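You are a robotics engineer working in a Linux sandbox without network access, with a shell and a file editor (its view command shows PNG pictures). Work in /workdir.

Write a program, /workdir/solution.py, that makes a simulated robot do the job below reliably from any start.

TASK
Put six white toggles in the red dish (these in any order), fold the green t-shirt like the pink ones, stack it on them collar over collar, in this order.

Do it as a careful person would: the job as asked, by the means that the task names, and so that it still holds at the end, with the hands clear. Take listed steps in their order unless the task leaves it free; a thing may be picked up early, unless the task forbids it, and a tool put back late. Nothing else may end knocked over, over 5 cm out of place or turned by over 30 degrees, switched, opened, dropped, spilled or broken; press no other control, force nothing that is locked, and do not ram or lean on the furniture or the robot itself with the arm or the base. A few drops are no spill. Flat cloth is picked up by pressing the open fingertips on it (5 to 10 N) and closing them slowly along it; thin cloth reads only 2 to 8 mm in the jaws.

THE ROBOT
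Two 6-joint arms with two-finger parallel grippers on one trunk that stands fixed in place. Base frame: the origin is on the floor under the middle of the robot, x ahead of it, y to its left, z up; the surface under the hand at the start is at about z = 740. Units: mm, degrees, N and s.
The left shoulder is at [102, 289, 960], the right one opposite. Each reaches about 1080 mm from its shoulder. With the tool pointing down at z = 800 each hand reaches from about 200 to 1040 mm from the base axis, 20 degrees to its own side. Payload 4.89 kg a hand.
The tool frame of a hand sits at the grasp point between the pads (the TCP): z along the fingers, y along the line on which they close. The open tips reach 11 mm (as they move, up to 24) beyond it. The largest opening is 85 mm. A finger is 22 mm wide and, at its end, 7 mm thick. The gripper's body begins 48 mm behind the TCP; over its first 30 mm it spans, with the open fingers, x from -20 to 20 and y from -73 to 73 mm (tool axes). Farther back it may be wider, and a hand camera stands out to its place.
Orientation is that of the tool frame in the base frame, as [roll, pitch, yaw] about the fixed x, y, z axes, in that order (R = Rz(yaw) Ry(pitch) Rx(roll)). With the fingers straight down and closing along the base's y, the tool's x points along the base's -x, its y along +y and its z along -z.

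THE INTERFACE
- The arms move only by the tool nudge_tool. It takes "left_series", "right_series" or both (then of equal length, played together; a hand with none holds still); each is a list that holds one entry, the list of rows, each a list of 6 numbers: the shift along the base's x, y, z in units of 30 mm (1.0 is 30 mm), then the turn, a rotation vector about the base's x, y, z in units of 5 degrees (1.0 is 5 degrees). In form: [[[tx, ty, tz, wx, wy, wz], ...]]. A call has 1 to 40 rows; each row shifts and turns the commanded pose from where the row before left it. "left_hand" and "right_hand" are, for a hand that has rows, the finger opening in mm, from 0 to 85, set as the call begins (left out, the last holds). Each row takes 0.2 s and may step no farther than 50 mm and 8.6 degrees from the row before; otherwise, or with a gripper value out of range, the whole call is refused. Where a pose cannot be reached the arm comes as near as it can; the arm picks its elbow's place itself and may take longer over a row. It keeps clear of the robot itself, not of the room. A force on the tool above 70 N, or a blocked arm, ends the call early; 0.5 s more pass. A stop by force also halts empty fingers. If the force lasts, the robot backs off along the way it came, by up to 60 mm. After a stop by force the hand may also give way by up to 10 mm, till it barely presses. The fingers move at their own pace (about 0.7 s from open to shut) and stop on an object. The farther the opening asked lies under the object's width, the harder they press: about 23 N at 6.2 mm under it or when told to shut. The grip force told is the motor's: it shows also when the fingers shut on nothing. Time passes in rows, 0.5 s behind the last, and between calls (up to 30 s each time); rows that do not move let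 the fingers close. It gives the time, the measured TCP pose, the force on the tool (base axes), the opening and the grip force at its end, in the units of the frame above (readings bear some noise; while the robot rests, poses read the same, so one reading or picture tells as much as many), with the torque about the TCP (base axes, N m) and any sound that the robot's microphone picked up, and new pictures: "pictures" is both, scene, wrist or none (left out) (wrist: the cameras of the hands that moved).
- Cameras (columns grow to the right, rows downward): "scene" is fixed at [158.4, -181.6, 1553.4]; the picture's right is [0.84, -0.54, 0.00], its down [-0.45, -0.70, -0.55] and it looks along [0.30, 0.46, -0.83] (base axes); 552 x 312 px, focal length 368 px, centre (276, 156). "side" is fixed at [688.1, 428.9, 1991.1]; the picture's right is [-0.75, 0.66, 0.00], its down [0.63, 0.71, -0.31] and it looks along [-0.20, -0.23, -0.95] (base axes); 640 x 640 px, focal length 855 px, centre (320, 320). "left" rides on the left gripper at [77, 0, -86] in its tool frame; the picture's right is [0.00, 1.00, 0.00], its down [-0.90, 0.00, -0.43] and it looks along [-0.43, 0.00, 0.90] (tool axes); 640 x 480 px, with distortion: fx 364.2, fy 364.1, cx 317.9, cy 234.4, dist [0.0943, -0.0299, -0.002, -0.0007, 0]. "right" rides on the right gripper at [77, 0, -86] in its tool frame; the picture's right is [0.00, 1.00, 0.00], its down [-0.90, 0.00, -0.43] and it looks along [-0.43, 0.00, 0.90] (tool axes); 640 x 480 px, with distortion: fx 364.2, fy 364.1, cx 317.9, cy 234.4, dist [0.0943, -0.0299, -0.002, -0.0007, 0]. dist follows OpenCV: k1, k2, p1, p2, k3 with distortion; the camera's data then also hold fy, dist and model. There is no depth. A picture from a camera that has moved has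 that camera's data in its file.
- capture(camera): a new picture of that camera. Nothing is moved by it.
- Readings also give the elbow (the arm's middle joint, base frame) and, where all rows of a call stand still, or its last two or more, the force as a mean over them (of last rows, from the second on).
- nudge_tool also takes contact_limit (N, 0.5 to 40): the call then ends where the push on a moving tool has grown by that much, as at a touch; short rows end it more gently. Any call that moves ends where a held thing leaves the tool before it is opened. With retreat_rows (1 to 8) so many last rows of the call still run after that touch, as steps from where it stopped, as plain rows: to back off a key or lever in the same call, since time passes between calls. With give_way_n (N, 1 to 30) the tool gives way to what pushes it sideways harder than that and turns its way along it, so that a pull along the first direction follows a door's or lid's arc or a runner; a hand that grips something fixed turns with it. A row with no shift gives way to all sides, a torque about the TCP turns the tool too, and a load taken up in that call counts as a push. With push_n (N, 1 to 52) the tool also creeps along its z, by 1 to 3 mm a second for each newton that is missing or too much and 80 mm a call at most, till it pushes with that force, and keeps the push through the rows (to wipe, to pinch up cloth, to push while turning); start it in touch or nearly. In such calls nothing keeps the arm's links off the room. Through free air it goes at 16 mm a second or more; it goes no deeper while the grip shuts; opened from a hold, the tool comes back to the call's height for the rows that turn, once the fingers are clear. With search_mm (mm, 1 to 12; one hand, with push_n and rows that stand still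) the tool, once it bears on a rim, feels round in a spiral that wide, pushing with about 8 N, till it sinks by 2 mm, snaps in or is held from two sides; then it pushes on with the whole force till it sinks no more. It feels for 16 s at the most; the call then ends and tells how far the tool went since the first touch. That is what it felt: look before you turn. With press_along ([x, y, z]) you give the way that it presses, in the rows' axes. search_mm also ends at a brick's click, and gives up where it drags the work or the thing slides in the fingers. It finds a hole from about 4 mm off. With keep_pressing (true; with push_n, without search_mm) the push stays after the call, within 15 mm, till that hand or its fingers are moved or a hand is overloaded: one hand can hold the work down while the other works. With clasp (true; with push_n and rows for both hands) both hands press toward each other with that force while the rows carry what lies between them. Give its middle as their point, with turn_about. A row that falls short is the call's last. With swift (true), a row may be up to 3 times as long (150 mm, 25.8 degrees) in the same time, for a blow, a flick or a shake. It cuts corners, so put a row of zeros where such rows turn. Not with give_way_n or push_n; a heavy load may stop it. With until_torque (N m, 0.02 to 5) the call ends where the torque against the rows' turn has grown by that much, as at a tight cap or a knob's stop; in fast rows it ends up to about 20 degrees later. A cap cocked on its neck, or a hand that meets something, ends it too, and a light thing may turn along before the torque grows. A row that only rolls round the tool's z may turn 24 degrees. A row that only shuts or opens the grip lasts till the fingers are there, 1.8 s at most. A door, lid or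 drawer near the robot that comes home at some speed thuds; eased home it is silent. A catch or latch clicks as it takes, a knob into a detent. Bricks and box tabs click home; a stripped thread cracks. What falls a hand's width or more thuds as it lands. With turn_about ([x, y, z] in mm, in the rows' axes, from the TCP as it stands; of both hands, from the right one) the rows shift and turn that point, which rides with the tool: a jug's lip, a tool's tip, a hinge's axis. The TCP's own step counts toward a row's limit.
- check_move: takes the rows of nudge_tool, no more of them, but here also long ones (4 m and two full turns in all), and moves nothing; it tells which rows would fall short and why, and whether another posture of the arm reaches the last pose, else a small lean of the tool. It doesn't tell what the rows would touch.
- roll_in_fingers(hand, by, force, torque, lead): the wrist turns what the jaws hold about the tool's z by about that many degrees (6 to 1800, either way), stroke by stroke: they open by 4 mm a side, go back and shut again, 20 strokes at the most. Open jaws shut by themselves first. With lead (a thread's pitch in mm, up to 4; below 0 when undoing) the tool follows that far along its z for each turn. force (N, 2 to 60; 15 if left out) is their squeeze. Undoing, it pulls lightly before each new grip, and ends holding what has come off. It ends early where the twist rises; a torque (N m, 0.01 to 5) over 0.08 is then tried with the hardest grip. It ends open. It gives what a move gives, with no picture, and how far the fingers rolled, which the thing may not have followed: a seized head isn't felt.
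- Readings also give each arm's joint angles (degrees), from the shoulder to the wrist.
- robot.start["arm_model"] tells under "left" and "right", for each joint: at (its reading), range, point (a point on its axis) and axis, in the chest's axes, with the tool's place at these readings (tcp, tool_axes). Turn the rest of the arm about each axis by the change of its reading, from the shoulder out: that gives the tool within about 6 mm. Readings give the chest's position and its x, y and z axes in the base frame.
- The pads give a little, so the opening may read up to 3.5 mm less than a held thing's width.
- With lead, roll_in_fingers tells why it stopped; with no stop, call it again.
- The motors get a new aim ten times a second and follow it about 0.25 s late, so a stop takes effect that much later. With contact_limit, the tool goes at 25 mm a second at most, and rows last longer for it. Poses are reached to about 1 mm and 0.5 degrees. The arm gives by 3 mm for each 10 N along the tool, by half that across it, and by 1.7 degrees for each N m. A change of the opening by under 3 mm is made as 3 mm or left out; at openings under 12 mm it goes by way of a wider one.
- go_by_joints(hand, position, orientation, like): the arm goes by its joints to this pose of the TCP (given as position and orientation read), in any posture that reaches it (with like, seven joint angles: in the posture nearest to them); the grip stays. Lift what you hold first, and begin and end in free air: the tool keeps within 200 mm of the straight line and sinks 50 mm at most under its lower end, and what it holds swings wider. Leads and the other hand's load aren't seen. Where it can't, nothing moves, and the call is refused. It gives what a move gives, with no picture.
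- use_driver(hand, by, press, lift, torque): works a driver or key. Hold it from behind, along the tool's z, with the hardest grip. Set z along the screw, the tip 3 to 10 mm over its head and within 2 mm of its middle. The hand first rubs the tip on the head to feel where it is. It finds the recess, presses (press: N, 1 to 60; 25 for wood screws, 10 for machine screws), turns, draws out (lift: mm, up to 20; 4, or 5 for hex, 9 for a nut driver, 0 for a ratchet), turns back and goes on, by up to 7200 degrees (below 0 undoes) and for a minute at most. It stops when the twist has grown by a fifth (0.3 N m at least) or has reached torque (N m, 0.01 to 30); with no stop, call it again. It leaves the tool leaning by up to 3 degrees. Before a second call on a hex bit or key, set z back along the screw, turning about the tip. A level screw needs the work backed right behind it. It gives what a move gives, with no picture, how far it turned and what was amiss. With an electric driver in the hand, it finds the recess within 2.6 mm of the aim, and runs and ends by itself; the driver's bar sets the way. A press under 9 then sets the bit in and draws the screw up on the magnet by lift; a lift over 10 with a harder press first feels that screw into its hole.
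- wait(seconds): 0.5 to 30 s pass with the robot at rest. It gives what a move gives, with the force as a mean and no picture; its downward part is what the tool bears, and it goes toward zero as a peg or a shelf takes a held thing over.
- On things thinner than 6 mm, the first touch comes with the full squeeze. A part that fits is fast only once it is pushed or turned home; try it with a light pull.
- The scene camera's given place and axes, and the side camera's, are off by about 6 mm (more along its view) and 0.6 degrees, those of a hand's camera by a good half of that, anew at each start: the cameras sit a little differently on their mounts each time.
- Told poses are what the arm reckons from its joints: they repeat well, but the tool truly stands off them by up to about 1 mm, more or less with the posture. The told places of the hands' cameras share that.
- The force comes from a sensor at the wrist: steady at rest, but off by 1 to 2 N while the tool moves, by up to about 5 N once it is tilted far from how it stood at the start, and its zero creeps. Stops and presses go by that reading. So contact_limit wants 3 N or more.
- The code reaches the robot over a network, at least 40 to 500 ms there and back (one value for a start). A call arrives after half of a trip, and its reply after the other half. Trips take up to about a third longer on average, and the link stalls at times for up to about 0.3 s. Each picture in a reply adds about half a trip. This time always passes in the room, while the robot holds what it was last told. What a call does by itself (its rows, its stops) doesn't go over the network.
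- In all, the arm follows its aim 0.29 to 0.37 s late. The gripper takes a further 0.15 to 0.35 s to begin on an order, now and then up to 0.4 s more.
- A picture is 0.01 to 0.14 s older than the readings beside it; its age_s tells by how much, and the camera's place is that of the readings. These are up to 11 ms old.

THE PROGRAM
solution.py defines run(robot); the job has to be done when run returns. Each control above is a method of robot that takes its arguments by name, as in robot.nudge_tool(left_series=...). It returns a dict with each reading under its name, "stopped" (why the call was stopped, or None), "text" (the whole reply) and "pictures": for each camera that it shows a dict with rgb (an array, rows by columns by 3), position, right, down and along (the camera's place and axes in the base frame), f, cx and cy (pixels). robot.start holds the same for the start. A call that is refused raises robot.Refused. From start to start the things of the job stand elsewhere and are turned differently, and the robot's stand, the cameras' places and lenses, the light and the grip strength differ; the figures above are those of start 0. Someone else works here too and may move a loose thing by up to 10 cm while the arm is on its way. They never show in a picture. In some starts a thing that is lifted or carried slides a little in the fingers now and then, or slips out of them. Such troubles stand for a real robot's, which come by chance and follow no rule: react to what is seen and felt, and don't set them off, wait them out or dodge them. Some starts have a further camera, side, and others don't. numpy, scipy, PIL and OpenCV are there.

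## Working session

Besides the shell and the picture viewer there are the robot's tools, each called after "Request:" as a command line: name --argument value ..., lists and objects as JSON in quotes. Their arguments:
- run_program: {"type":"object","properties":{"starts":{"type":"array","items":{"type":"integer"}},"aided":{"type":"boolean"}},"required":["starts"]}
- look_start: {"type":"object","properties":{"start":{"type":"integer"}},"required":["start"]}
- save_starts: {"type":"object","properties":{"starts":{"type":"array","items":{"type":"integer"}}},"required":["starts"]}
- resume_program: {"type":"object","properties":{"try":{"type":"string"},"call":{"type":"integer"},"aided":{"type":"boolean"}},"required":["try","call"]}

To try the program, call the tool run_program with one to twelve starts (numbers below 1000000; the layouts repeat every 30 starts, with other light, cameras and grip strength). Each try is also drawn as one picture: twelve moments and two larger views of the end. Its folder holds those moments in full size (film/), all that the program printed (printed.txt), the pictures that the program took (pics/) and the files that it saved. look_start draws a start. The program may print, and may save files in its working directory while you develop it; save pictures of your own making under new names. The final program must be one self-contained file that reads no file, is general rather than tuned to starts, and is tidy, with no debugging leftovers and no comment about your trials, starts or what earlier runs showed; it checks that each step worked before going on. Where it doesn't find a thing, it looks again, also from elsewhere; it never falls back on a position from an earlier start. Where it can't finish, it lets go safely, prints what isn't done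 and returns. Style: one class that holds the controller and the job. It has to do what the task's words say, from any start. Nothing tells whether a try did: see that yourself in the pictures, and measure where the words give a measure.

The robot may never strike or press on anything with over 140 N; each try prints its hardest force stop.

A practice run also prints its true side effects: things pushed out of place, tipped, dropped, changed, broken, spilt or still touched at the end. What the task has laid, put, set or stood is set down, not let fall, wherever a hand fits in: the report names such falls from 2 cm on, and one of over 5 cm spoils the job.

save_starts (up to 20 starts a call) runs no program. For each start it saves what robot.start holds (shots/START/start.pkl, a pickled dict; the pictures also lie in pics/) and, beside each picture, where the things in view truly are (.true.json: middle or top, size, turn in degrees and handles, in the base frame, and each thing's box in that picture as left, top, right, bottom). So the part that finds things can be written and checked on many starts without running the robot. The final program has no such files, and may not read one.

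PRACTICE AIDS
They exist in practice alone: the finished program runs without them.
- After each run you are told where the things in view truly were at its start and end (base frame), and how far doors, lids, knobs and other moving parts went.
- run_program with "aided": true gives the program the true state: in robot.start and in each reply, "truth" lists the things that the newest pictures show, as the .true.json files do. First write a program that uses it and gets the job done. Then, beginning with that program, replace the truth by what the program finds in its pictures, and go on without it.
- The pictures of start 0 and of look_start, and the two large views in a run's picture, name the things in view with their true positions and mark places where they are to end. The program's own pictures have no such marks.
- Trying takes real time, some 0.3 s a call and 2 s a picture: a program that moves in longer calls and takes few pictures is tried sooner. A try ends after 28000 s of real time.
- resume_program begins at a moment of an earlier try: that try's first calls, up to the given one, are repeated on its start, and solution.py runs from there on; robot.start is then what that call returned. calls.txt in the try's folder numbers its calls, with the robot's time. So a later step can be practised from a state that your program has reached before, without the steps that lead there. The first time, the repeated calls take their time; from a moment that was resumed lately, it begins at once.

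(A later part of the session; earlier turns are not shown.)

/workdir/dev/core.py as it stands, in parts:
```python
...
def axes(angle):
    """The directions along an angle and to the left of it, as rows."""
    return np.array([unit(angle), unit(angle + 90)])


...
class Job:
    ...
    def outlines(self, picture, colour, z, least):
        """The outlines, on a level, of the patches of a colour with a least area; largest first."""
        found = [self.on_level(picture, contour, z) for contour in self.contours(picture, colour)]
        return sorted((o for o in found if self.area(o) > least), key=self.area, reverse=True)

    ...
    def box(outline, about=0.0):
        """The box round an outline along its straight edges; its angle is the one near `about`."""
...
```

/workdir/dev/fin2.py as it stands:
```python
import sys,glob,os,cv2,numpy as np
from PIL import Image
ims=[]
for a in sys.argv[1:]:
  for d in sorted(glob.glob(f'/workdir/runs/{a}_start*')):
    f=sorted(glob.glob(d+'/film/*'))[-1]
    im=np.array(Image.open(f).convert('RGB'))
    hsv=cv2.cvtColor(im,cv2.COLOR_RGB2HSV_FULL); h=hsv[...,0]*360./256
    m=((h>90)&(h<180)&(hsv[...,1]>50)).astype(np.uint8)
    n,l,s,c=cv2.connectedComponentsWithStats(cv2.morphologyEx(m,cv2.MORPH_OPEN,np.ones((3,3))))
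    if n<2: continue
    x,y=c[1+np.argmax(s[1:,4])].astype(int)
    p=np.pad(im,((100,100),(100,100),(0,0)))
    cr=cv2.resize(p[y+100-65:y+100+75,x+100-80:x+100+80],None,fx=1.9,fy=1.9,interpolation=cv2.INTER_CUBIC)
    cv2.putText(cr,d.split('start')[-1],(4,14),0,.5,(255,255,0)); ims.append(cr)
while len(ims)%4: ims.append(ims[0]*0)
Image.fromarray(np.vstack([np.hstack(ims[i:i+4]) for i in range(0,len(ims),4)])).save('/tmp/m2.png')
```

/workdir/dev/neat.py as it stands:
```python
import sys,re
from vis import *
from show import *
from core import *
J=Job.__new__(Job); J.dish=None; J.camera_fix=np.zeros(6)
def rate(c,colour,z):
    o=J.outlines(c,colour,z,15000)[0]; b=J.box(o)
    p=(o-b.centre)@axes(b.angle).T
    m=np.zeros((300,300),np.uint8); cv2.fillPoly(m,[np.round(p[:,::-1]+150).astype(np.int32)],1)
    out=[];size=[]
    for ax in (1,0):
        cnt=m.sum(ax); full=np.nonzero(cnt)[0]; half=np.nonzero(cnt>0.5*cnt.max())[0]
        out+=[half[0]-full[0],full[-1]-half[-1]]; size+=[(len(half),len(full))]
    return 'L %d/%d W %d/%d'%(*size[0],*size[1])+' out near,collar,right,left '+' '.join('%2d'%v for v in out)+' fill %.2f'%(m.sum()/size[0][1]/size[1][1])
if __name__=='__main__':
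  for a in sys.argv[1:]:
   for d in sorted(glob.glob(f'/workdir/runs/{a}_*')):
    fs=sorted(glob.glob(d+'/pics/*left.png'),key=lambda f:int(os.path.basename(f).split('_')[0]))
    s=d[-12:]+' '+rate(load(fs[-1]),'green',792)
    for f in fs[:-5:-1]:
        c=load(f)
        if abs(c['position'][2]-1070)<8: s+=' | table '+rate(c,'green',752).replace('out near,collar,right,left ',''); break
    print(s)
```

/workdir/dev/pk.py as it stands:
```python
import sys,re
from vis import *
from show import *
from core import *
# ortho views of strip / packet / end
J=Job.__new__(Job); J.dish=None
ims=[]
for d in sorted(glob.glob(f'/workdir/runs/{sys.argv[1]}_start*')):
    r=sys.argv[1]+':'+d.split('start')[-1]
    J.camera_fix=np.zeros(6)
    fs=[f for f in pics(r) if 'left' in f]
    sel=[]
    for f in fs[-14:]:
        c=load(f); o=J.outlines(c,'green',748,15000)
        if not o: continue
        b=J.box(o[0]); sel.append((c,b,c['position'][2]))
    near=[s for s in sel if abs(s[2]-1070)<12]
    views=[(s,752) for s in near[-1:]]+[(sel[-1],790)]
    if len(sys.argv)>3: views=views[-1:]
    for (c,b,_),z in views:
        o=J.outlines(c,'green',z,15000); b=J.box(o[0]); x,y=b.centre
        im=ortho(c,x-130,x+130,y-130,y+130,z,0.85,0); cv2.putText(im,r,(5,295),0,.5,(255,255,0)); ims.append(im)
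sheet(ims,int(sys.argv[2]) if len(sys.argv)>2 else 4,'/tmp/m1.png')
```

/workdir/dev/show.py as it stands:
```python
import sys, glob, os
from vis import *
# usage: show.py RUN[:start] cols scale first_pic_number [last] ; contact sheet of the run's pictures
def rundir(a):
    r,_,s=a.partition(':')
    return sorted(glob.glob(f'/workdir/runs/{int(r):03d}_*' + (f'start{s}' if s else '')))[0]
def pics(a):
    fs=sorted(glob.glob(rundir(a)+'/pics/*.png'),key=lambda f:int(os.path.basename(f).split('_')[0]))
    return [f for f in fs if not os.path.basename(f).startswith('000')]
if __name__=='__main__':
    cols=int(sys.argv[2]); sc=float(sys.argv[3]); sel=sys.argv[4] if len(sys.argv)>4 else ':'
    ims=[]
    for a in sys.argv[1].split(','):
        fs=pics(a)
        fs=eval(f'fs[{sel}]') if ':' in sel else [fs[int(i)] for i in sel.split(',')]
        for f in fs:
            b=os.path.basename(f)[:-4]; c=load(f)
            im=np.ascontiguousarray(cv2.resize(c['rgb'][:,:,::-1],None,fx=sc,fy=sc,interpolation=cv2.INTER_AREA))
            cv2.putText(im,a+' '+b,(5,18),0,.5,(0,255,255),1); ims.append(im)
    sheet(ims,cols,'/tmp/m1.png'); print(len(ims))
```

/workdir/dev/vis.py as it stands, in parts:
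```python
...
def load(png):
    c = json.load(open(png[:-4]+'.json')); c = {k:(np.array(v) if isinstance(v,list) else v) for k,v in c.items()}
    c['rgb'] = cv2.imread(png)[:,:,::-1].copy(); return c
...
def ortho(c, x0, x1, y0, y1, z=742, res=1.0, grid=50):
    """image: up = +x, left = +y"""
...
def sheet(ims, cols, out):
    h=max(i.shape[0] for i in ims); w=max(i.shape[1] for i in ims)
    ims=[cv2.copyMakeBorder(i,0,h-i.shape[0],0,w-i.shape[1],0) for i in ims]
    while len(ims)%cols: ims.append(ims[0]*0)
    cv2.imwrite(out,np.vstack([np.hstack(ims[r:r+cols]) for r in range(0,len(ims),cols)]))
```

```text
truly, at the end (base frame, mm): white toggle middle [624.0, 373.0, 753.0], turned -1.0 degrees; red dish middle [670.0, 404.0, 757.0], turned 178.0 degrees; white toggle middle [626.0, 427.0, 753.0], turned -5.0 degrees; white toggle middle [715.0, 379.0, 753.0], turned 2.0 degrees; white toggle middle [717.0, 430.0, 753.0], turned 1.0 degrees; white toggle middle [670.0, 380.0, 753.0], turned -3.0 degrees; white toggle middle [671.0, 429.0, 753.0], turned -2.0 degrees; green t-shirt middle [340.0, 497.0, 793.0], its own corners (two of the hem, then the upper outer ends) [[419.0, 549.0, 790.0], [427.0, 485.0, 790.0], [360.0, 552.0, 791.0], [366.0, 462.0, 796.0]], the middle of its top edge [430.0, 508.0, 790.0], 27% lying open; folded pink t-shirt middle [345.0, 499.0, 770.0], turned -83.0 degrees; folded pink t-shirt middle [340.0, 495.0, 750.0], turned -85.0 degrees; brown mailer back wall middle [443.0, -340.0, 741.0], turned to -0.0 degrees (shut 90.0, open 0.0); brown mailer middle [355.0, -340.0, 741.0], turned -90.0 degrees; brown mailer left back ear middle [442.0, -230.0, 741.0], turned to 0.0 degrees (shut 90.0, open 0.0); brown mailer lid middle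 [529.0, -340.0, 741.0], turned to -0.0 degrees (shut 90.0, open 0.0); brown mailer right back ear middle [442.0, -450.0, 741.0], turned to 0.0 degrees (shut 90.0, open 0.0); brown mailer left outer wall middle [355.0, -220.0, 741.0], turned to -0.0 degrees (shut 90.0, open 0.0)
truly, parts that move: brown mailer left lid wing turns from 90 (shut) to 0 (open) degrees: 0 at the start, 0 to 0 on the way, 0 at the end; brown mailer left back ear turns from 90 (shut) to 0 (open) degrees: 0 at the start, 0 to 0 on the way, 0 at the end; brown mailer left inner wall turns from 90 (shut) to 0 (open) degrees: 0 at the start, 0 to 0 on the way, 0 at the end; brown mailer left wall top turns from 90 (shut) to 0 (open) degrees: 0 at the start, 0 to 0 on the way, 0 at the end; brown mailer left outer wall turns from 90 (shut) to 0 (open) degrees: -0 at the start, -0 to -0 on the way, -0 at the end; brown mailer lid turns from 90 (shut) to 0 (open) degrees: -0 at the start, -0 to -0 on the way, -0 at the end; brown mailer back wall turns from 90 (shut) to 0 (open) degrees: -0 at the start, -0 to -0 on the way, -0 at the end; brown mailer right back ear turns from 90 (shut) to 0 (open) degrees: 0 at the start, 0 to 0 on the way, 0 at the end

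start 12026: the program ran to its end; ended at 326 s after 177 calls; force stops 0; side effects: none; picture: runs/042_start12026/film.png
truly, at the start (base frame, mm): white toggle middle [665.0, 260.0, 752.0], turned -160.0 degrees; red dish middle [882.0, 571.0, 757.0], turned -63.0 degrees; white toggle middle [605.0, 335.0, 752.0], turned -105.0 degrees; white toggle middle [465.0, 203.0, 752.0], turned -126.0 degrees; white toggle middle [535.0, 265.0, 752.0], turned -10.0 degrees; white toggle middle [591.0, 193.0, 752.0], turned -46.0 degrees; white toggle middle [455.0, 322.0, 752.0], turned -77.0 degrees; green t-shirt middle [595.0, 260.0, 742.0], its own corners (two of the hem, then the upper outer ends) [[390.0, 109.0, 742.0], [390.0, 410.0, 743.0], [696.0, 490.0, 743.0], [696.0, 30.0, 743.0]], the middle of its top edge [775.0, 260.0, 742.0], 100% lying open; brown mailer left inner wall middle [505.0, -51.0, 741.0], turned to 0.0 degrees (shut 90.0, open 0.0); folded pink t-shirt middle [536.0, 612.0, 770.0], turned -89.0 degrees; brown mailer left wall top middle [505.0, -85.0, 741.0], turned to 0.0 degrees (shut 90.0, open 0.0); folded pink t-shirt middle [531.0, 605.0, 750.0], turned -91.0 degrees; brown mailer left outer wall middle [505.0, -120.0, 741.0], turned to -0.0 degrees (shut 90.0, open 0.0); brown mailer left front ear middle [418.0, -130.0, 741.0], turned to -0.0 degrees (shut 90.0, open 0.0); brown mailer left back ear middle [592.0, -130.0, 741.0], turned to 0.0 degrees (shut 90.0, open 0.0); brown mailer left lid wing middle [680.0, -140.0, 741.0], turned to 0.0 degrees (shut 90.0, open 0.0)
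truly, at the end (base frame, mm): white toggle middle [927.0, 543.0, 753.0], turned -63.0 degrees; red dish middle [883.0, 569.0, 757.0], turned -64.0 degrees; white toggle middle [888.0, 619.0, 753.0], turned -64.0 degrees; white toggle middle [882.0, 522.0, 753.0], turned -64.0 degrees; white toggle middle [843.0, 597.0, 753.0], turned -63.0 degrees; white toggle middle [906.0, 582.0, 753.0], turned -63.0 degrees; white toggle middle [860.0, 558.0, 753.0], turned -64.0 degrees; green t-shirt middle [528.0, 610.0, 793.0], its own corners (two of the hem, then the upper outer ends) [[613.0, 652.0, 790.0], [617.0, 570.0, 793.0], [557.0, 646.0, 788.0], [552.0, 580.0, 794.0]], the middle of its top edge [619.0, 621.0, 789.0], 28% lying open; folded pink t-shirt middle [536.0, 612.0, 770.0], turned -89.0 degrees; folded pink t-shirt middle [531.0, 605.0, 750.0], turned -91.0 degrees; brown mailer right front ear middle [418.0, -350.0, 741.0], turned to -0.0 degrees (shut 90.0, open 0.0); brown mailer right outer wall middle [505.0, -360.0, 741.0], turned to -0.0 degrees (shut 90.0, open 0.0); brown mailer front wall middle [417.0, -240.0, 741.0], turned to 0.0 degrees (shut 90.0, open 0.0); brown mailer right wall top middle [505.0, -395.0, 741.0], turned to 0.0 degrees (shut 90.0, open 0.0); brown mailer middle [505.0, -240.0, 741.0], turned -90.0 degrees; brown mailer right inner wall middle [505.0, -429.0, 741.0], turned to 0.0 degrees (shut 90.0, open 0.0)
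truly, parts that move: brown mailer left inner wall turns from 90 (shut) to 0 (open) degrees: 0 at the start, 0 to 0 on the way, 0 at the end; brown mailer left wall top turns from 90 (shut) to 0 (open) degrees: 0 at the start, 0 to 0 on the way, 0 at the end; brown mailer left outer wall turns from 90 (shut) to 0 (open) degrees: -0 at the start, -0 to -0 on the way, -0 at the end; brown mailer left front ear turns from 90 (shut) to 0 (open) degrees: -0 at the start, -0 to -0 on the way, -0 at the end; brown mailer left back ear turns from 90 (shut) to 0 (open) degrees: 0 at the start, 0 to 0 on the way, 0 at the end; brown mailer left lid wing turns from 90 (shut) to 0 (open) degrees: 0 at the start, 0 to 0 on the way, 0 at the end; brown mailer front wall turns from 90 (shut) to 0 (open) degrees: 0 at the start, 0 to 0 on the way, 0 at the end; brown mailer back wall turns from 90 (shut) to 0 (open) degrees: -0 at the start, -0 to -0 on the way, -0 at the end

start 999987: the program ran to its end; ended at 340 s after 165 calls; force stops 0; side effects: none; picture: runs/042_start999987/film.png
truly, at the start (base frame, mm): white toggle middle [555.0, 335.0, 752.0], turned -105.0 degrees; red dish middle [853.0, 579.0, 757.0], turned -53.0 degrees; white toggle middle [615.0, 260.0, 752.0], turned -160.0 degrees; white toggle middle [405.0, 330.0, 752.0], turned -70.0 degrees; white toggle middle [408.0, 202.0, 752.0], turned -121.0 degrees; white toggle middle [485.0, 265.0, 752.0], turned -10.0 degrees; white toggle middle [544.0, 193.0, 752.0], turned -47.0 degrees; green t-shirt middle [545.0, 260.0, 742.0], its own corners (two of the hem, then the upper outer ends) [[340.0, 109.0, 742.0], [340.0, 411.0, 743.0], [646.0, 490.0, 743.0], [646.0, 30.0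, 743.0]], the middle of its top edge [725.0, 260.0, 742.0], 100% lying open; folded pink t-shirt middle [443.0, 618.0, 770.0], turned -89.0 degrees; folded pink t-shirt middle [439.0, 611.0, 750.0], turned -91.0 degrees; brown mailer left inner wall middle [455.0, -51.0, 741.0], turned to 0.0 degrees (shut 90.0, open 0.0); brown mailer left wall top middle [455.0, -85.0, 741.0], turned to 0.0 degrees (shut 90.0, open 0.0); brown mailer left back ear middle [542.0, -130.0, 741.0], turned to 0.0 degrees (shut 90.0, open 0.0); brown mailer left lid wing middle [630.0, -140.0, 741.0], turned to 0.0 degrees (shut 90.0, open 0.0); brown mailer left outer wall middle [455.0, -120.0, 741.0], turned to -0.0 degrees (shut 90.0, open 0.0); brown mailer left front ear middle [368.0, -130.0, 741.0], turned to -0.0 degrees (shut 90.0, open 0.0)
truly, at the end (base frame, mm): white toggle middle [901.0, 559.0, 753.0], turned -53.0 degrees; red dish middle [854.0, 577.0, 757.0], turned -53.0 degrees; white toggle middle [848.0, 627.0, 753.0], turned -51.0 degrees; white toggle middle [862.0, 527.0, 753.0], turned -52.0 degrees; white toggle middle [809.0, 599.0, 753.0], turned -56.0 degrees; white toggle middle [872.0, 596.0, 753.0], turned -53.0 degrees; white toggle middle [834.0, 562.0, 753.0], turned -52.0 degrees; green t-shirt middle [434.0, 617.0, 793.0], its own corners (two of the hem, then the upper outer ends) [[518.0, 655.0, 790.0], [520.0, 578.0, 790.0], [464.0, 653.0, 789.0], [461.0, 586.0, 794.0]], the middle of its top edge [529.0, 629.0, 788.0], 27% lying open; folded pink t-shirt middle [443.0, 618.0, 770.0], turned -89.0 degrees; folded pink t-shirt middle [439.0, 611.0, 750.0], turned -91.0 degrees; brown mailer right outer wall middle [455.0, -360.0, 741.0], turned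 to -0.0 degrees (shut 90.0, open 0.0); brown mailer right front ear middle [368.0, -350.0, 741.0], turned to -0.0 degrees (shut 90.0, open 0.0); brown mailer right wall top middle [455.0, -395.0, 741.0], turned to 0.0 degrees (shut 90.0, open 0.0); brown mailer middle [455.0, -240.0, 741.0], turned -90.0 degrees; brown mailer front wall middle [367.0, -240.0, 741.0], turned to 0.0 degrees (shut 90.0, open 0.0); brown mailer right inner wall middle [455.0, -429.0, 741.0], turned to 0.0 degrees (shut 90.0, open 0.0)
truly, parts that move: brown mailer left inner wall turns from 90 (shut) to 0 (open) degrees: 0 at the start, 0 to 0 on the way, 0 at the end; brown mailer left wall top turns from 90 (shut) to 0 (open) degrees: 0 at the start, 0 to 0 on the way, 0 at the end; brown mailer left back ear turns from 90 (shut) to 0 (open) degrees: 0 at the start, 0 to 0 on the way, 0 at the end; brown mailer left lid wing turns from 90 (shut) to 0 (open) degrees: 0 at the start, 0 to 0 on the way, 0 at the end; brown mailer left outer wall turns from 90 (shut) to 0 (open) degrees: -0 at the start, -0 to -0 on the way, -0 at the end; brown mailer left front ear turns from 90 (shut) to 0 (open) degrees: -0 at the start, -0 to -0 on the way, -0 at the end; brown mailer right outer wall turns from 90 (shut) to 0 (open) degrees: -0 at the start, -0 to -0 on the way, -0 at the end; brown mailer right wall top turns from 90 (shut) to 0 (open) degrees: 0 at the start, 0 to 0 on the way, 0 at the end

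start 270028: the program ran to its end; ended at 318 s after 157 calls; force stops 0; side effects: none; picture: runs/042_start270028/film.png
truly, at the start (base frame, mm): white toggle middle [565.0, 160.0, 752.0], turned -160.0 degrees; red dish middle [657.0, 521.0, 757.0], turned -68.0 degrees; white toggle middle [353.0, 234.0, 752.0], turned -86.0 degrees; white toggle middle [505.0, 235.0, 752.0], turned -105.0 degrees; white toggle middle [362.0, 104.0, 752.0], turned -140.0 degrees; white toggle middle [495.0, 90.0, 752.0], turned -50.0 degrees; white toggle middle [435.0, 165.0, 752.0], turned -10.0 degrees; green t-shirt middle [495.0, 160.0, 742.0], its own corners (two of the hem, then the upper outer ends) [[290.0, 9.0, 742.0], [290.0, 311.0, 743.0], [596.0, 390.0, 743.0], [596.0, -70.0, 743.0]], the middle of its top edge [675.0, 160.0, 742.0], 100% lying open; folded pink t-shirt middle [428.0, 496.0, 770.0], turned -94.0 degrees; folded pink t-shirt middle [422.0, 490.0, 750.0], turned -96.0 degrees; brown mailer left inner wall middle [405.0, -151.0, 741.0], turned to 0.0 degrees (shut 90.0, open 0.0); brown mailer left wall top middle [405.0, -185.0, 741.0], turned to 0.0 degrees (shut 90.0, open 0.0); brown mailer left outer wall middle [405.0, -220.0, 741.0], turned to -0.0 degrees (shut 90.0, open 0.0); brown mailer left back ear middle [492.0, -230.0, 741.0], turned to 0.0 degrees (shut 90.0, open 0.0); brown mailer left lid wing middle [580.0, -240.0, 741.0], turned to 0.0 degrees (shut 90.0, open 0.0); brown mailer left front ear middle [318.0, -230.0, 741.0], turned to -0.0 degrees (shut 90.0, open 0.0)
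truly, at the end (base frame, mm): white toggle middle [700.0, 487.0, 753.0], turned -65.0 degrees; red dish middle [658.0, 521.0, 757.0], turned -68.0 degrees; white toggle middle [664.0, 570.0, 753.0], turned -62.0 degrees; white toggle middle [652.0, 468.0, 753.0], turned -64.0 degrees; white toggle middle [618.0, 548.0, 753.0], turned -64.0 degrees; white toggle middle [680.0, 532.0, 753.0], turned -69.0 degrees; white toggle middle [633.0, 511.0, 753.0], turned -65.0 degrees; green t-shirt middle [419.0, 498.0, 792.0], its own corners (two of the hem, then the upper outer ends) [[512.0, 530.0, 790.0], [504.0, 448.0, 791.0], [462.0, 525.0, 787.0], [429.0, 457.0, 795.0]], the middle of its top edge [509.0, 507.0, 788.0], 28% lying open; folded pink t-shirt middle [428.0, 496.0, 770.0], turned -94.0 degrees; folded pink t-shirt middle [422.0, 490.0, 750.0], turned -96.0 degrees; brown mailer middle [405.0, -340.0, 741.0], turned -90.0 degrees; brown mailer back wall middle [493.0, -340.0, 741.0], turned to -0.0 degrees (shut 90.0, open 0.0); brown mailer front wall middle [317.0, -340.0, 741.0], turned to 0.0 degrees (shut 90.0, open 0.0); brown mailer left outer wall middle [405.0, -220.0, 741.0], turned to -0.0 degrees (shut 90.0, open 0.0); brown mailer left back ear middle [492.0, -230.0, 741.0], turned to 0.0 degrees (shut 90.0, open 0.0); brown mailer right outer wall middle [405.0, -460.0, 741.0], turned to -0.0 degrees (shut 90.0, open 0.0)
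truly, parts that move: brown mailer left inner wall turns from 90 (shut) to 0 (open) degrees: 0 at the start, 0 to 0 on the way, 0 at the end; brown mailer left wall top turns from 90 (shut) to 0 (open) degrees: 0 at the start, 0 to 0 on the way, 0 at the end; brown mailer left outer wall turns from 90 (shut) to 0 (open) degrees: -0 at the start, -0 to -0 on the way, -0 at the end; brown mailer left back ear turns from 90 (shut) to 0 (open) degrees: 0 at the start, 0 to 0 on the way, 0 at the end; brown mailer left lid wing turns from 90 (shut) to 0 (open) degrees: 0 at the start, 0 to 0 on the way, 0 at the end; brown mailer left front ear turns from 90 (shut) to 0 (open) degrees: -0 at the start, -0 to -0 on the way, -0 at the end; brown mailer back wall turns from 90 (shut) to 0 (open) degrees: -0 at the start, -0 to -0 on the way, -0 at the end; brown mailer front wall turns from 90 (shut) to 0 (open) degrees: 0 at the start, 0 to 0 on the way, 0 at the end

start 89: the program ran to its end; ended at 386 s after 160 calls; force stops 0; side effects: none; picture: runs/042_start89/film.png
truly, at the start (base frame, mm): white toggle middle [485.0, 215.0, 752.0], turned -10.0 degrees; red dish middle [700.0, 574.0, 757.0], turned -57.0 degrees; white toggle middle [405.0, 280.0, 752.0], turned -70.0 degrees; white toggle middle [615.0, 210.0, 752.0], turned -160.0 degrees; white toggle middle [415.0, 152.0, 752.0], turned -124.0 degrees; white toggle middle [545.0, 140.0, 752.0], turned -50.0 degrees; white toggle middle [550.0, 286.0, 752.0], turned -102.0 degrees; green t-shirt middle [545.0, 210.0, 742.0], its own corners (two of the hem, then the upper outer ends) [[340.0, 59.0, 742.0], [340.0, 361.0, 743.0], [646.0, 440.0, 743.0], [646.0, -20.0, 743.0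]], the middle of its top edge [725.0, 210.0, 742.0], 100% lying open; folded pink t-shirt middle [452.0, 551.0, 770.0], turned -95.0 degrees; folded pink t-shirt middle [445.0, 544.0, 750.0], turned -98.0 degrees; brown mailer left inner wall middle [455.0, -101.0, 741.0], turned to 0.0 degrees (shut 90.0, open 0.0); brown mailer left wall top middle [455.0, -135.0, 741.0], turned to 0.0 degrees (shut 90.0, open 0.0); brown mailer left back ear middle [542.0, -180.0, 741.0], turned to 0.0 degrees (shut 90.0, open 0.0); brown mailer left outer wall middle [455.0, -170.0, 741.0], turned to -0.0 degrees (shut 90.0, open 0.0); brown mailer left lid wing middle [630.0, -190.0, 741.0], turned to 0.0 degrees (shut 90.0, open 0.0); brown mailer left front ear middle [368.0, -180.0, 741.0], turned to -0.0 degrees (shut 90.0, open 0.0)
truly, at the end (base frame, mm): white toggle middle [747.0, 548.0, 753.0], turned -53.0 degrees; red dish middle [700.0, 574.0, 757.0], turned -57.0 degrees; white toggle middle [699.0, 622.0, 753.0], turned -54.0 degrees; white toggle middle [704.0, 522.0, 753.0], turned -54.0 degrees; white toggle middle [654.0, 598.0, 753.0], turned -57.0 degrees; white toggle middle [720.0, 588.0, 753.0], turned -55.0 degrees; white toggle middle [680.0, 561.0, 753.0], turned -56.0 degrees; green t-shirt middle [447.0, 548.0, 791.0], its own corners (two of the hem, then the upper outer ends) [[535.0, 591.0, 791.0], [532.0, 499.0, 790.0], [475.0, 567.0, 787.0], [472.0, 503.0, 794.0]], the middle of its top edge [544.0, 545.0, 787.0], 29% lying open; folded pink t-shirt middle [452.0, 551.0, 770.0], turned -95.0 degrees; folded pink t-shirt middle [445.0, 544.0, 750.0], turned -98.0 degrees; brown mailer middle [455.0, -290.0, 741.0], turned -90.0 degrees; brown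 mailer front wall middle [367.0, -290.0, 741.0], turned to 0.0 degrees (shut 90.0, open 0.0); brown mailer right outer wall middle [455.0, -410.0, 741.0], turned to -0.0 degrees (shut 90.0, open 0.0); brown mailer right front ear middle [368.0, -400.0, 741.0], turned to -0.0 degrees (shut 90.0, open 0.0); brown mailer right wall top middle [455.0, -445.0, 741.0], turned to 0.0 degrees (shut 90.0, open 0.0); brown mailer back wall middle [543.0, -290.0, 741.0], turned to -0.0 degrees (shut 90.0, open 0.0)
truly, parts that move: brown mailer left inner wall turns from 90 (shut) to 0 (open) degrees: 0 at the start, 0 to 0 on the way, 0 at the end; brown mailer left wall top turns from 90 (shut) to 0 (open) degrees: 0 at the start, 0 to 0 on the way, 0 at the end; brown mailer left back ear turns from 90 (shut) to 0 (open) degrees: 0 at the start, 0 to 0 on the way, 0 at the end; brown mailer left outer wall turns from 90 (shut) to 0 (open) degrees: -0 at the start, -0 to -0 on the way, -0 at the end; brown mailer left lid wing turns from 90 (shut) to 0 (open) degrees: 0 at the start, 0 to 0 on the way, 0 at the end; brown mailer left front ear turns from 90 (shut) to 0 (open) degrees: -0 at the start, -0 to -0 on the way, -0 at the end; brown mailer front wall turns from 90 (shut) to 0 (open) degrees: 0 at the start, 0 to 0 on the way, 0 at the end; brown mailer back wall turns from 90 (shut) to 0 (open) degrees: -0 at the start, -0 to -0 on the way, -0 at the end
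```

```bash
cd /workdir/dev; wc -c /workdir/runs/042_*/printed.txt; python neat.py 042; python pk.py 042 4 x; python fin2.py 042; python - <<'E'
from neat import *
for d in sorted(glob.glob('/workdir/runs/042_*')):
    fs=sorted(glob.glob(d+'/pics/*left.png'),key=lambda f:int(os.path.basename(f).split('_')[0]))
    p=J.box(J.outlines(load(fs[-3]),'pink',770,15000)[0]); g=J.box(J.outlines(load(fs[-1]),'green',790,15000)[0])
    off=axes(p.angle)@(g.centre-p.centre)
    print(d[-12:],'pile',np.round(p[2:]),'green',np.round(g[2:]),'off',np.round(off),'ang',round(g.angle-p.angle,1),'edges',np.round(abs(off)+abs(np.subtract(g[2:],p[2:]))/2))
E
```

```text
0 /workdir/runs/042_start12026/printed.txt
0 /workdir/runs/042_start20/printed.txt
0 /workdir/runs/042_start270028/printed.txt
0 /workdir/runs/042_start3021/printed.txt
0 /workdir/runs/042_start45022/printed.txt
0 /workdir/runs/042_start54/printed.txt
0 /workdir/runs/042_start600023/printed.txt
0 /workdir/runs/042_start810025/printed.txt
0 /workdir/runs/042_start89/printed.txt
0 /workdir/runs/042_start999987/printed.txt
0 total
2_start12026 L 176/194 W 182/187 out near,collar,right,left  3 15  3  2 fill 0.89 | table L 181/190 W 171/179  2  7  4  4 fill 0.91
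/042_start20 L 183/194 W 185/193 out near,collar,right,left  2  9  1  7 fill 0.90 | table L 186/197 W 171/177  3  8  4  2 fill 0.92
_start270028 L 181/193 W 184/197 out near,collar,right,left  3  9  2 11 fill 0.88 | table L 183/192 W 172/181  2  7  2  7 fill 0.91
42_start3021 L 181/196 W 189/197 out near,collar,right,left  4 11  2  6 fill 0.89 | table L 184/197 W 180/185  3 10  2  3 fill 0.91
2_start45022 L 180/191 W 180/188 out near,collar,right,left  2  9  3  5 fill 0.91 | table L 182/192 W 172/177  3  7  2  3 fill 0.93
/042_start54 L 181/193 W 175/178 out near,collar,right,left  2 10  1  2 fill 0.92 | table L 183/190 W 167/173  2  5  2  4 fill 0.93
_start600023 L 177/189 W 176/181 out near,collar,right,left  3  9  2  3 fill 0.91 | table L 179/190 W 171/177  3  8  3  3 fill 0.90
_start810025 L 179/191 W 172/181 out near,collar,right,left  3  9  2  7 fill 0.90 | table L 180/192 W 169/175  3  9  2  4 fill 0.90
/042_start89 L 184/196 W 188/195 out near,collar,right,left  2 10  3  4 fill 0.90 | table L 185/199 W 185/191  4 10  4  2 fill 0.90
_start999987 L 185/199 W 184/193 out near,collar,right,left  3 11  3  6 fill 0.90 | table L 189/199 W 175/181  3  7  2  4 fill 0.92
2_start12026 pile [186. 171.] green [189. 186.] off [ 1. -3.] ang 0.2 edges [ 2. 11.]
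/042_start20 pile [191. 175.] green [190. 193.] off [ 0. -2.] ang -2.0 edges [ 1. 10.]
_start270028 pile [188. 174.] green [186. 195.] off [-5.  2.] ang -2.2 edges [ 6. 13.]
42_start3021 pile [191. 175.] green [189. 197.] off [1. 4.] ang 1.5 edges [ 2. 15.]
2_start45022 pile [187. 172.] green [188. 186.] off [-1.  3.] ang 1.0 edges [ 2. 10.]
/042_start54 pile [188. 173.] green [188. 177.] off [ 2. -4.] ang -0.8 edges [2. 6.]
_start600023 pile [186. 171.] green [186. 180.] off [2. 1.] ang 1.8 edges [2. 6.]
_start810025 pile [188. 172.] green [189. 180.] off [ 2. -1.] ang 1.8 edges [2. 4.]
/042_start89 pile [187. 172.] green [191. 194.] off [ 4. -2.] ang 1.5 edges [ 5. 14.]
_start999987 pile [191. 176.] green [195. 192.] off [-1.  0.] ang -1.8 edges [3. 9.]
```

View /tmp/m1.png

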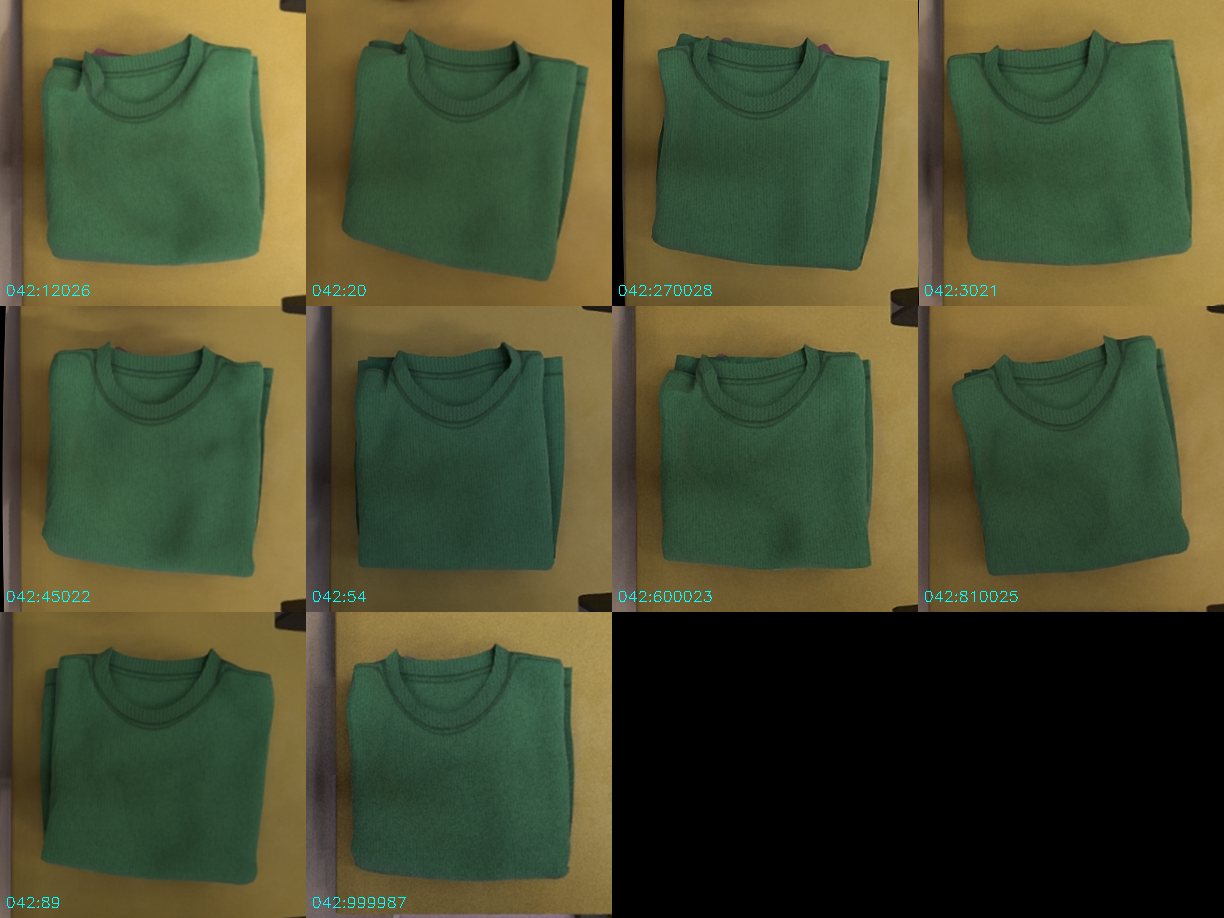

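View /tmp/m2.png

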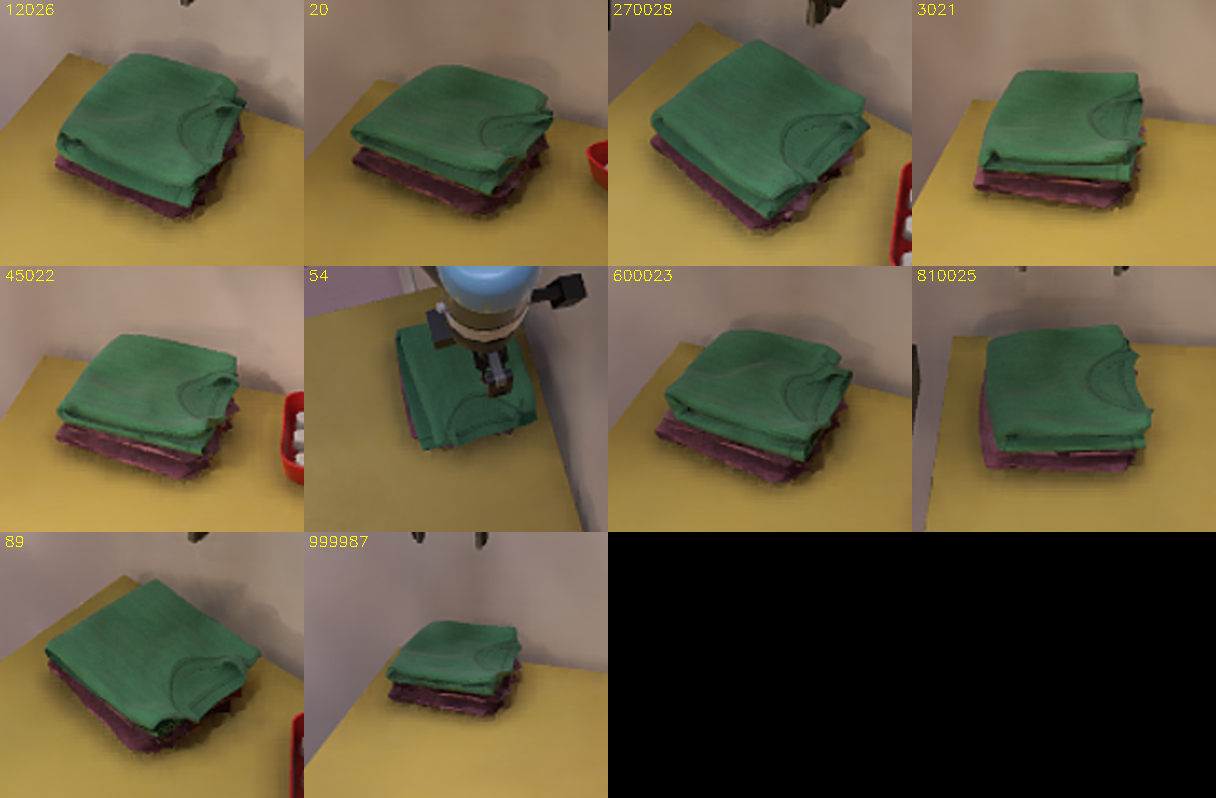

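```bash
cd /workdir/dev; cat > st.py <<'E'
from neat import *
# strip, packet after the fold, packet lined up, end
ims=[]
for a in sys.argv[2:]:
  for d in sorted(glob.glob(f'/workdir/runs/{sys.argv[1]}_start{a}')):
    fs=sorted(glob.glob(d+'/pics/*left.png'),key=lambda f:int(os.path.basename(f).split('_')[0]))
    sel=[]
    for f in fs[-12:]:
        c=load(f); z=790 if f==fs[-1] else 752
        o=J.outlines(c,'green',z,22000)
        if not o: continue
        b=J.box(o[0])
        if b.length<230 and (f==fs[-1] or abs(c['position'][2]-1070)<12): sel.append((c,b,z))
    for c,b,z in [sel[0],sel[-2],sel[-1]]:
        x,y=b.centre; im=ortho(c,x-125,x+125,y-125,y+125,z,1.2,0)
        cv2.putText(im,d.split('start')[-1],(3,200),0,.45,(255,255,0)); ims.append(im)
sheet(ims,6,'/tmp/m1.png')
E
python st.py 042 '*'
```

```text
(no output)
```

View /tmp/m1.png

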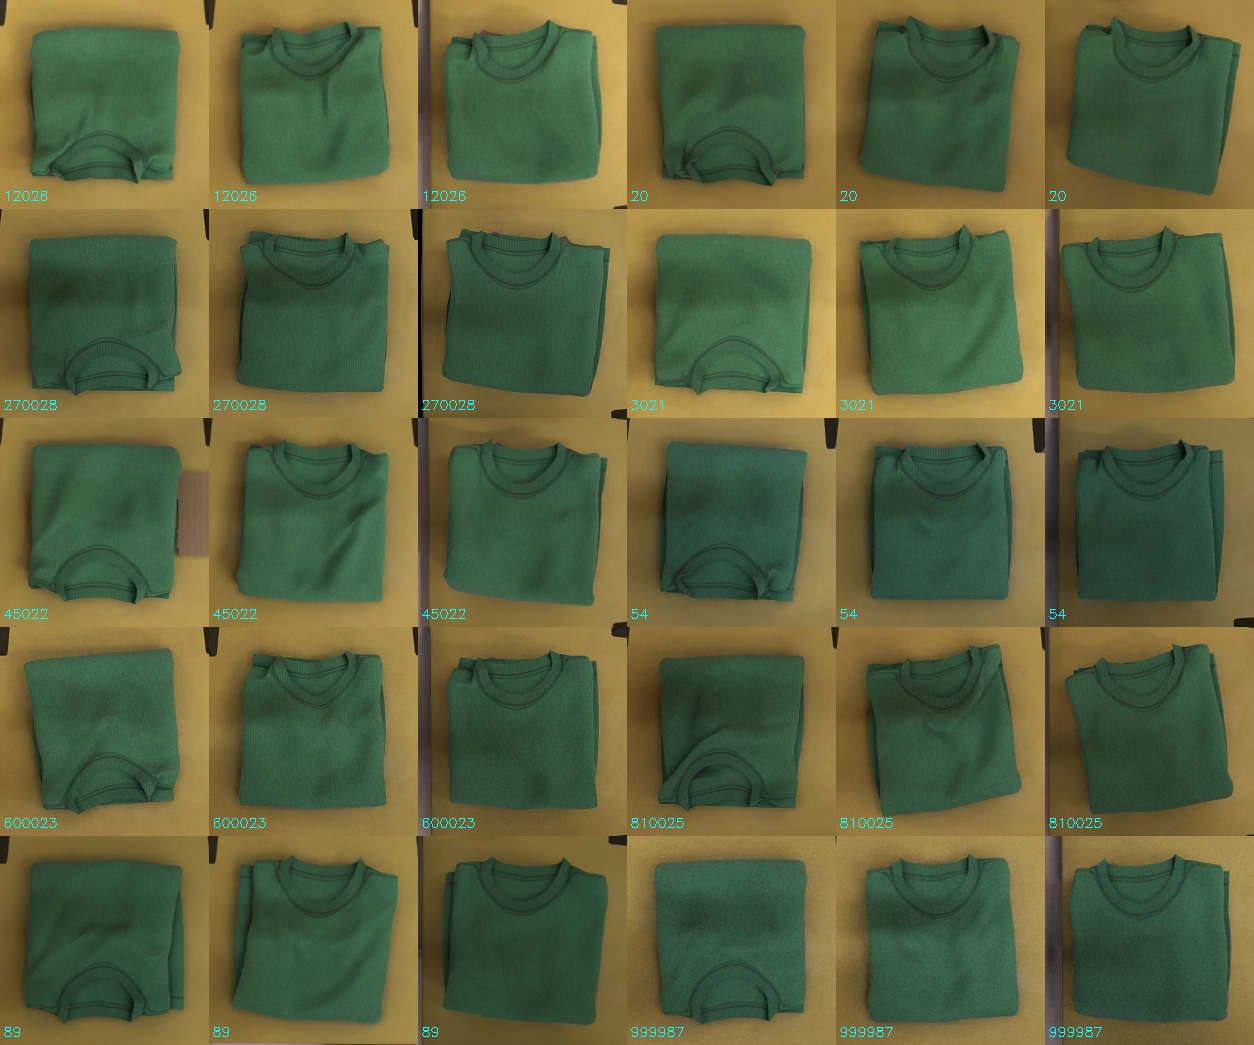

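```bash
cd /workdir/dev; cat > hv.py <<'E'
from neat import *
ims=[]
for a in sys.argv[2:]:
  for d in sorted(glob.glob(f'/workdir/runs/{sys.argv[1]}_start{a}')):
    fs=sorted(glob.glob(d+'/pics/*left.png'),key=lambda f:int(os.path.basename(f).split('_')[0]))
    for i in range(len(fs)-1,0,-1):
        c=load(fs[i])
        if c['position'][2]<1050 : break
    s,h,e=load(fs[i-1]),load(fs[i]),load(fs[i+1])
    b=J.box(J.outlines(s,'green',746,22000)[0]); x,y=b.centre
    print(a,fs[i][-14:],np.round(h['position']),b)
    for c,z in ((s,746),(h,748),(e,752)):
        im=ortho(c,x-240,x+210,y-130,y+130,z,1.3,0); cv2.line(im,(100,0),(100,400),(255,0,0),1)
        cv2.putText(im,a,(3,15),0,.45,(255,255,0)); ims.append(im)
sheet(ims,6,'/tmp/m1.png')
E
python hv.py 042 89 54 810025 999987 20 270028
```

```text
89 s/164_left.png [501. 360. 964.] Box(centre=array([530.68663426, 211.52227452]), angle=np.float64(-1.5), length=np.float64(386.49479631362306), width=np.float64(175.0055717141995))
54 s/157_left.png [446. 289. 972.] Box(centre=array([483.71807032, 156.24585331]), angle=np.float64(-0.75), length=np.float64(388.64076344539205), width=np.float64(166.46094268865778))
810025 s/165_left.png [406. 234. 972.] Box(centre=array([448.68850827,  94.08658387]), angle=np.float64(2.0), length=np.float64(387.7047474189479), width=np.float64(169.17939965900513))
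999987 s/165_left.png [490. 378. 965.] Box(centre=array([537.08988016, 237.30538261]), angle=np.float64(3.0), length=np.float64(391.2785778976533), width=np.float64(173.6560597764792))
20 s/161_left.png [495. 378. 969.] Box(centre=array([542.22983163, 236.387472  ]), angle=np.float64(1.25), length=np.float64(392.52297640474205), width=np.float64(171.45545240706363))
270028 s/157_left.png [446. 301. 966.] Box(centre=array([470.32887244, 160.47915979]), angle=np.float64(0.5), length=np.float64(389.87522331718407), width=np.float64(174.3295206329752))
```

View /tmp/m1.png

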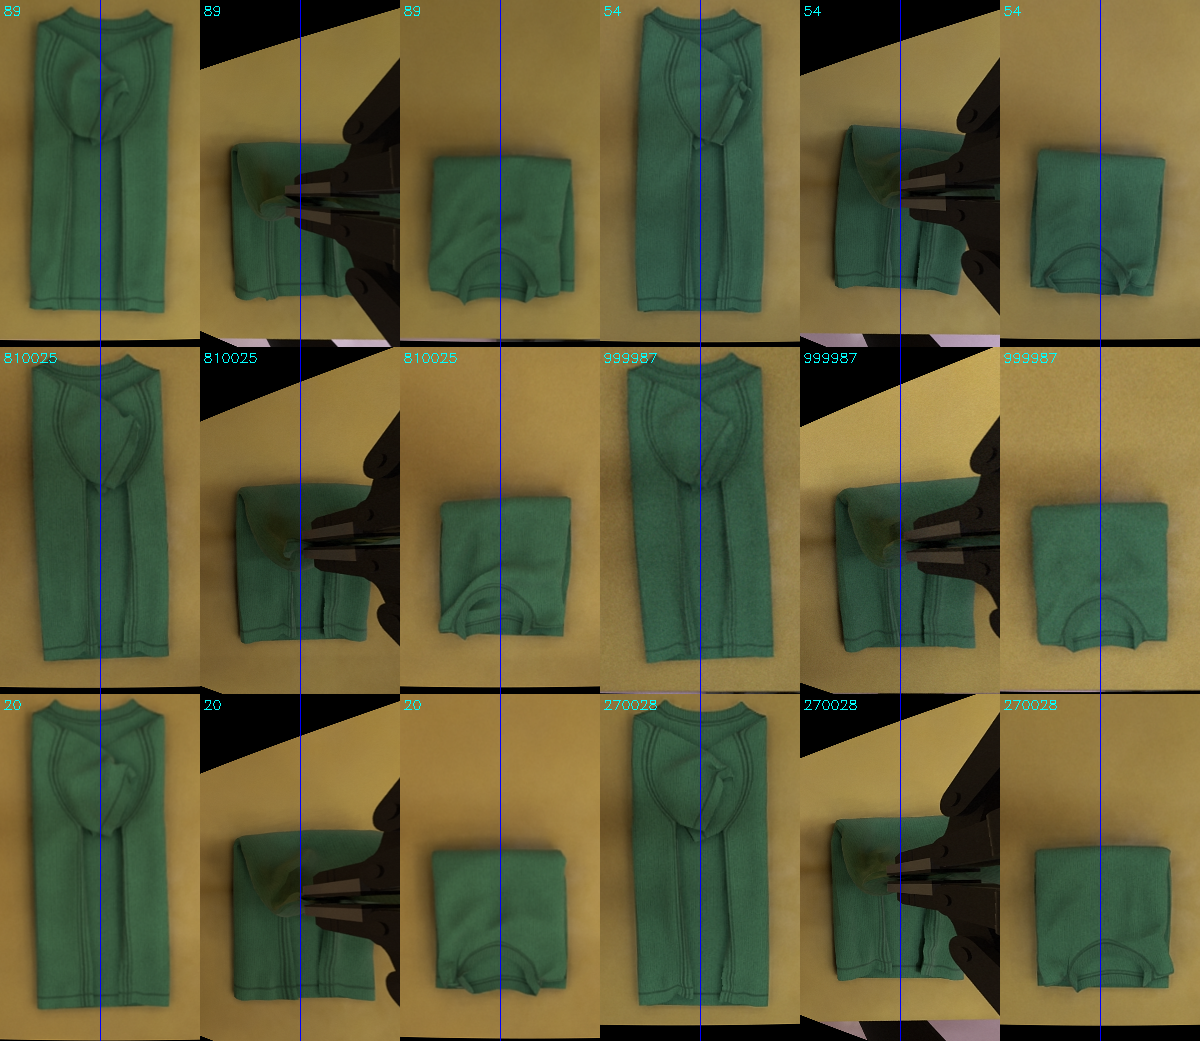

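```bash
cd /workdir/dev; cat > hw.py <<'E'
from neat import *
for a in sys.argv[1:]:
  for d in sorted(glob.glob(f'/workdir/runs/{a}_start*')):
    fs=sorted(glob.glob(d+'/pics/*left.png'),key=lambda f:int(os.path.basename(f).split('_')[0]))
    for i in range(len(fs)-1,0,-1):
        c=load(fs[i])
        if c['position'][2]<1050 : break
    s,h,e=load(fs[i-1]),load(fs[i]),load(fs[i+1])
    o=J.outlines(s,'green',746,22000)[0]; b=J.box(o); fr=axes(b.angle)
    u,v=(o@fr.T).T; hem=np.percentile(v[u<u.min()+25],[3,97]); sides=np.percentile(v[u>u.max()-80],[15,85])
    o=J.outlines(h,'green',748,3000)[0]; u2,v2=(o@fr.T).T; now=np.percentile(v2[u2<u2.min()+25],[3,97])
    print(d[-12:],'hem %.0f shoulders %.0f seen %.0f diff %.0f'%(np.ptp(hem),np.ptp(sides),np.ptp(now),np.ptp(now)-np.ptp(hem)),'hem-vs-shoulder %.0f'%(hem.mean()-sides.mean()),'moved r,l',np.round(now-hem))
E
python hw.py 041 042
```

```text
_start123453 hem 159 shoulders 168 seen 163 diff 4 hem-vs-shoulder -3 moved r,l [4. 8.]
41_start1504 hem 161 shoulders 170 seen 158 diff -3 hem-vs-shoulder -1 moved r,l [ -9. -12.]
_start240013 hem 160 shoulders 162 seen 160 diff 0 hem-vs-shoulder 0 moved r,l [-1. -0.]
1_start30049 hem 160 shoulders 169 seen 161 diff 2 hem-vs-shoulder -1 moved r,l [-2. -0.]
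_start333336 hem 166 shoulders 167 seen 166 diff -0 hem-vs-shoulder -2 moved r,l [13. 13.]
_start456785 hem 166 shoulders 170 seen 167 diff 1 hem-vs-shoulder -1 moved r,l [11. 12.]
_start555549 hem 159 shoulders 173 seen 164 diff 5 hem-vs-shoulder -1 moved r,l [3. 8.]
_start612015 hem 169 shoulders 170 seen 169 diff 0 hem-vs-shoulder -2 moved r,l [12. 12.]
41_start7022 hem 165 shoulders 167 seen 170 diff 5 hem-vs-shoulder -1 moved r,l [-14.  -9.]
_start777761 hem 161 shoulders 170 seen 169 diff 9 hem-vs-shoulder 0 moved r,l [-17.  -9.]
1_start90017 hem 172 shoulders 165 seen 170 diff -2 hem-vs-shoulder -1 moved r,l [4. 2.]
_start987667 hem 171 shoulders 178 seen 184 diff 13 hem-vs-shoulder -1 moved r,l [-12.   1.]
2_start12026 hem 170 shoulders 170 seen 169 diff -1 hem-vs-shoulder -0 moved r,l [1. 0.]
/042_start20 hem 169 shoulders 169 seen 181 diff 12 hem-vs-shoulder 0 moved r,l [-7.  4.]
_start270028 hem 167 shoulders 171 seen 164 diff -4 hem-vs-shoulder -2 moved r,l [7. 3.]
42_start3021 hem 175 shoulders 176 seen 187 diff 13 hem-vs-shoulder -1 moved r,l [ 0. 13.]
2_start45022 hem 163 shoulders 169 seen 169 diff 5 hem-vs-shoulder 0 moved r,l [12. 18.]
/042_start54 hem 161 shoulders 154 seen 161 diff 0 hem-vs-shoulder -1 moved r,l [3. 3.]
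_start600023 hem 157 shoulders 167 seen 154 diff -2 hem-vs-shoulder -2 moved r,l [ 2. -1.]
_start810025 hem 161 shoulders 164 seen 163 diff 2 hem-vs-shoulder -0 moved r,l [1. 3.]
/042_start89 hem 172 shoulders 173 seen 148 diff -24 hem-vs-shoulder 0 moved r,l [19. -5.]
_start999987 hem 165 shoulders 171 seen 169 diff 4 hem-vs-shoulder -1 moved r,l [-2.  1.]
```

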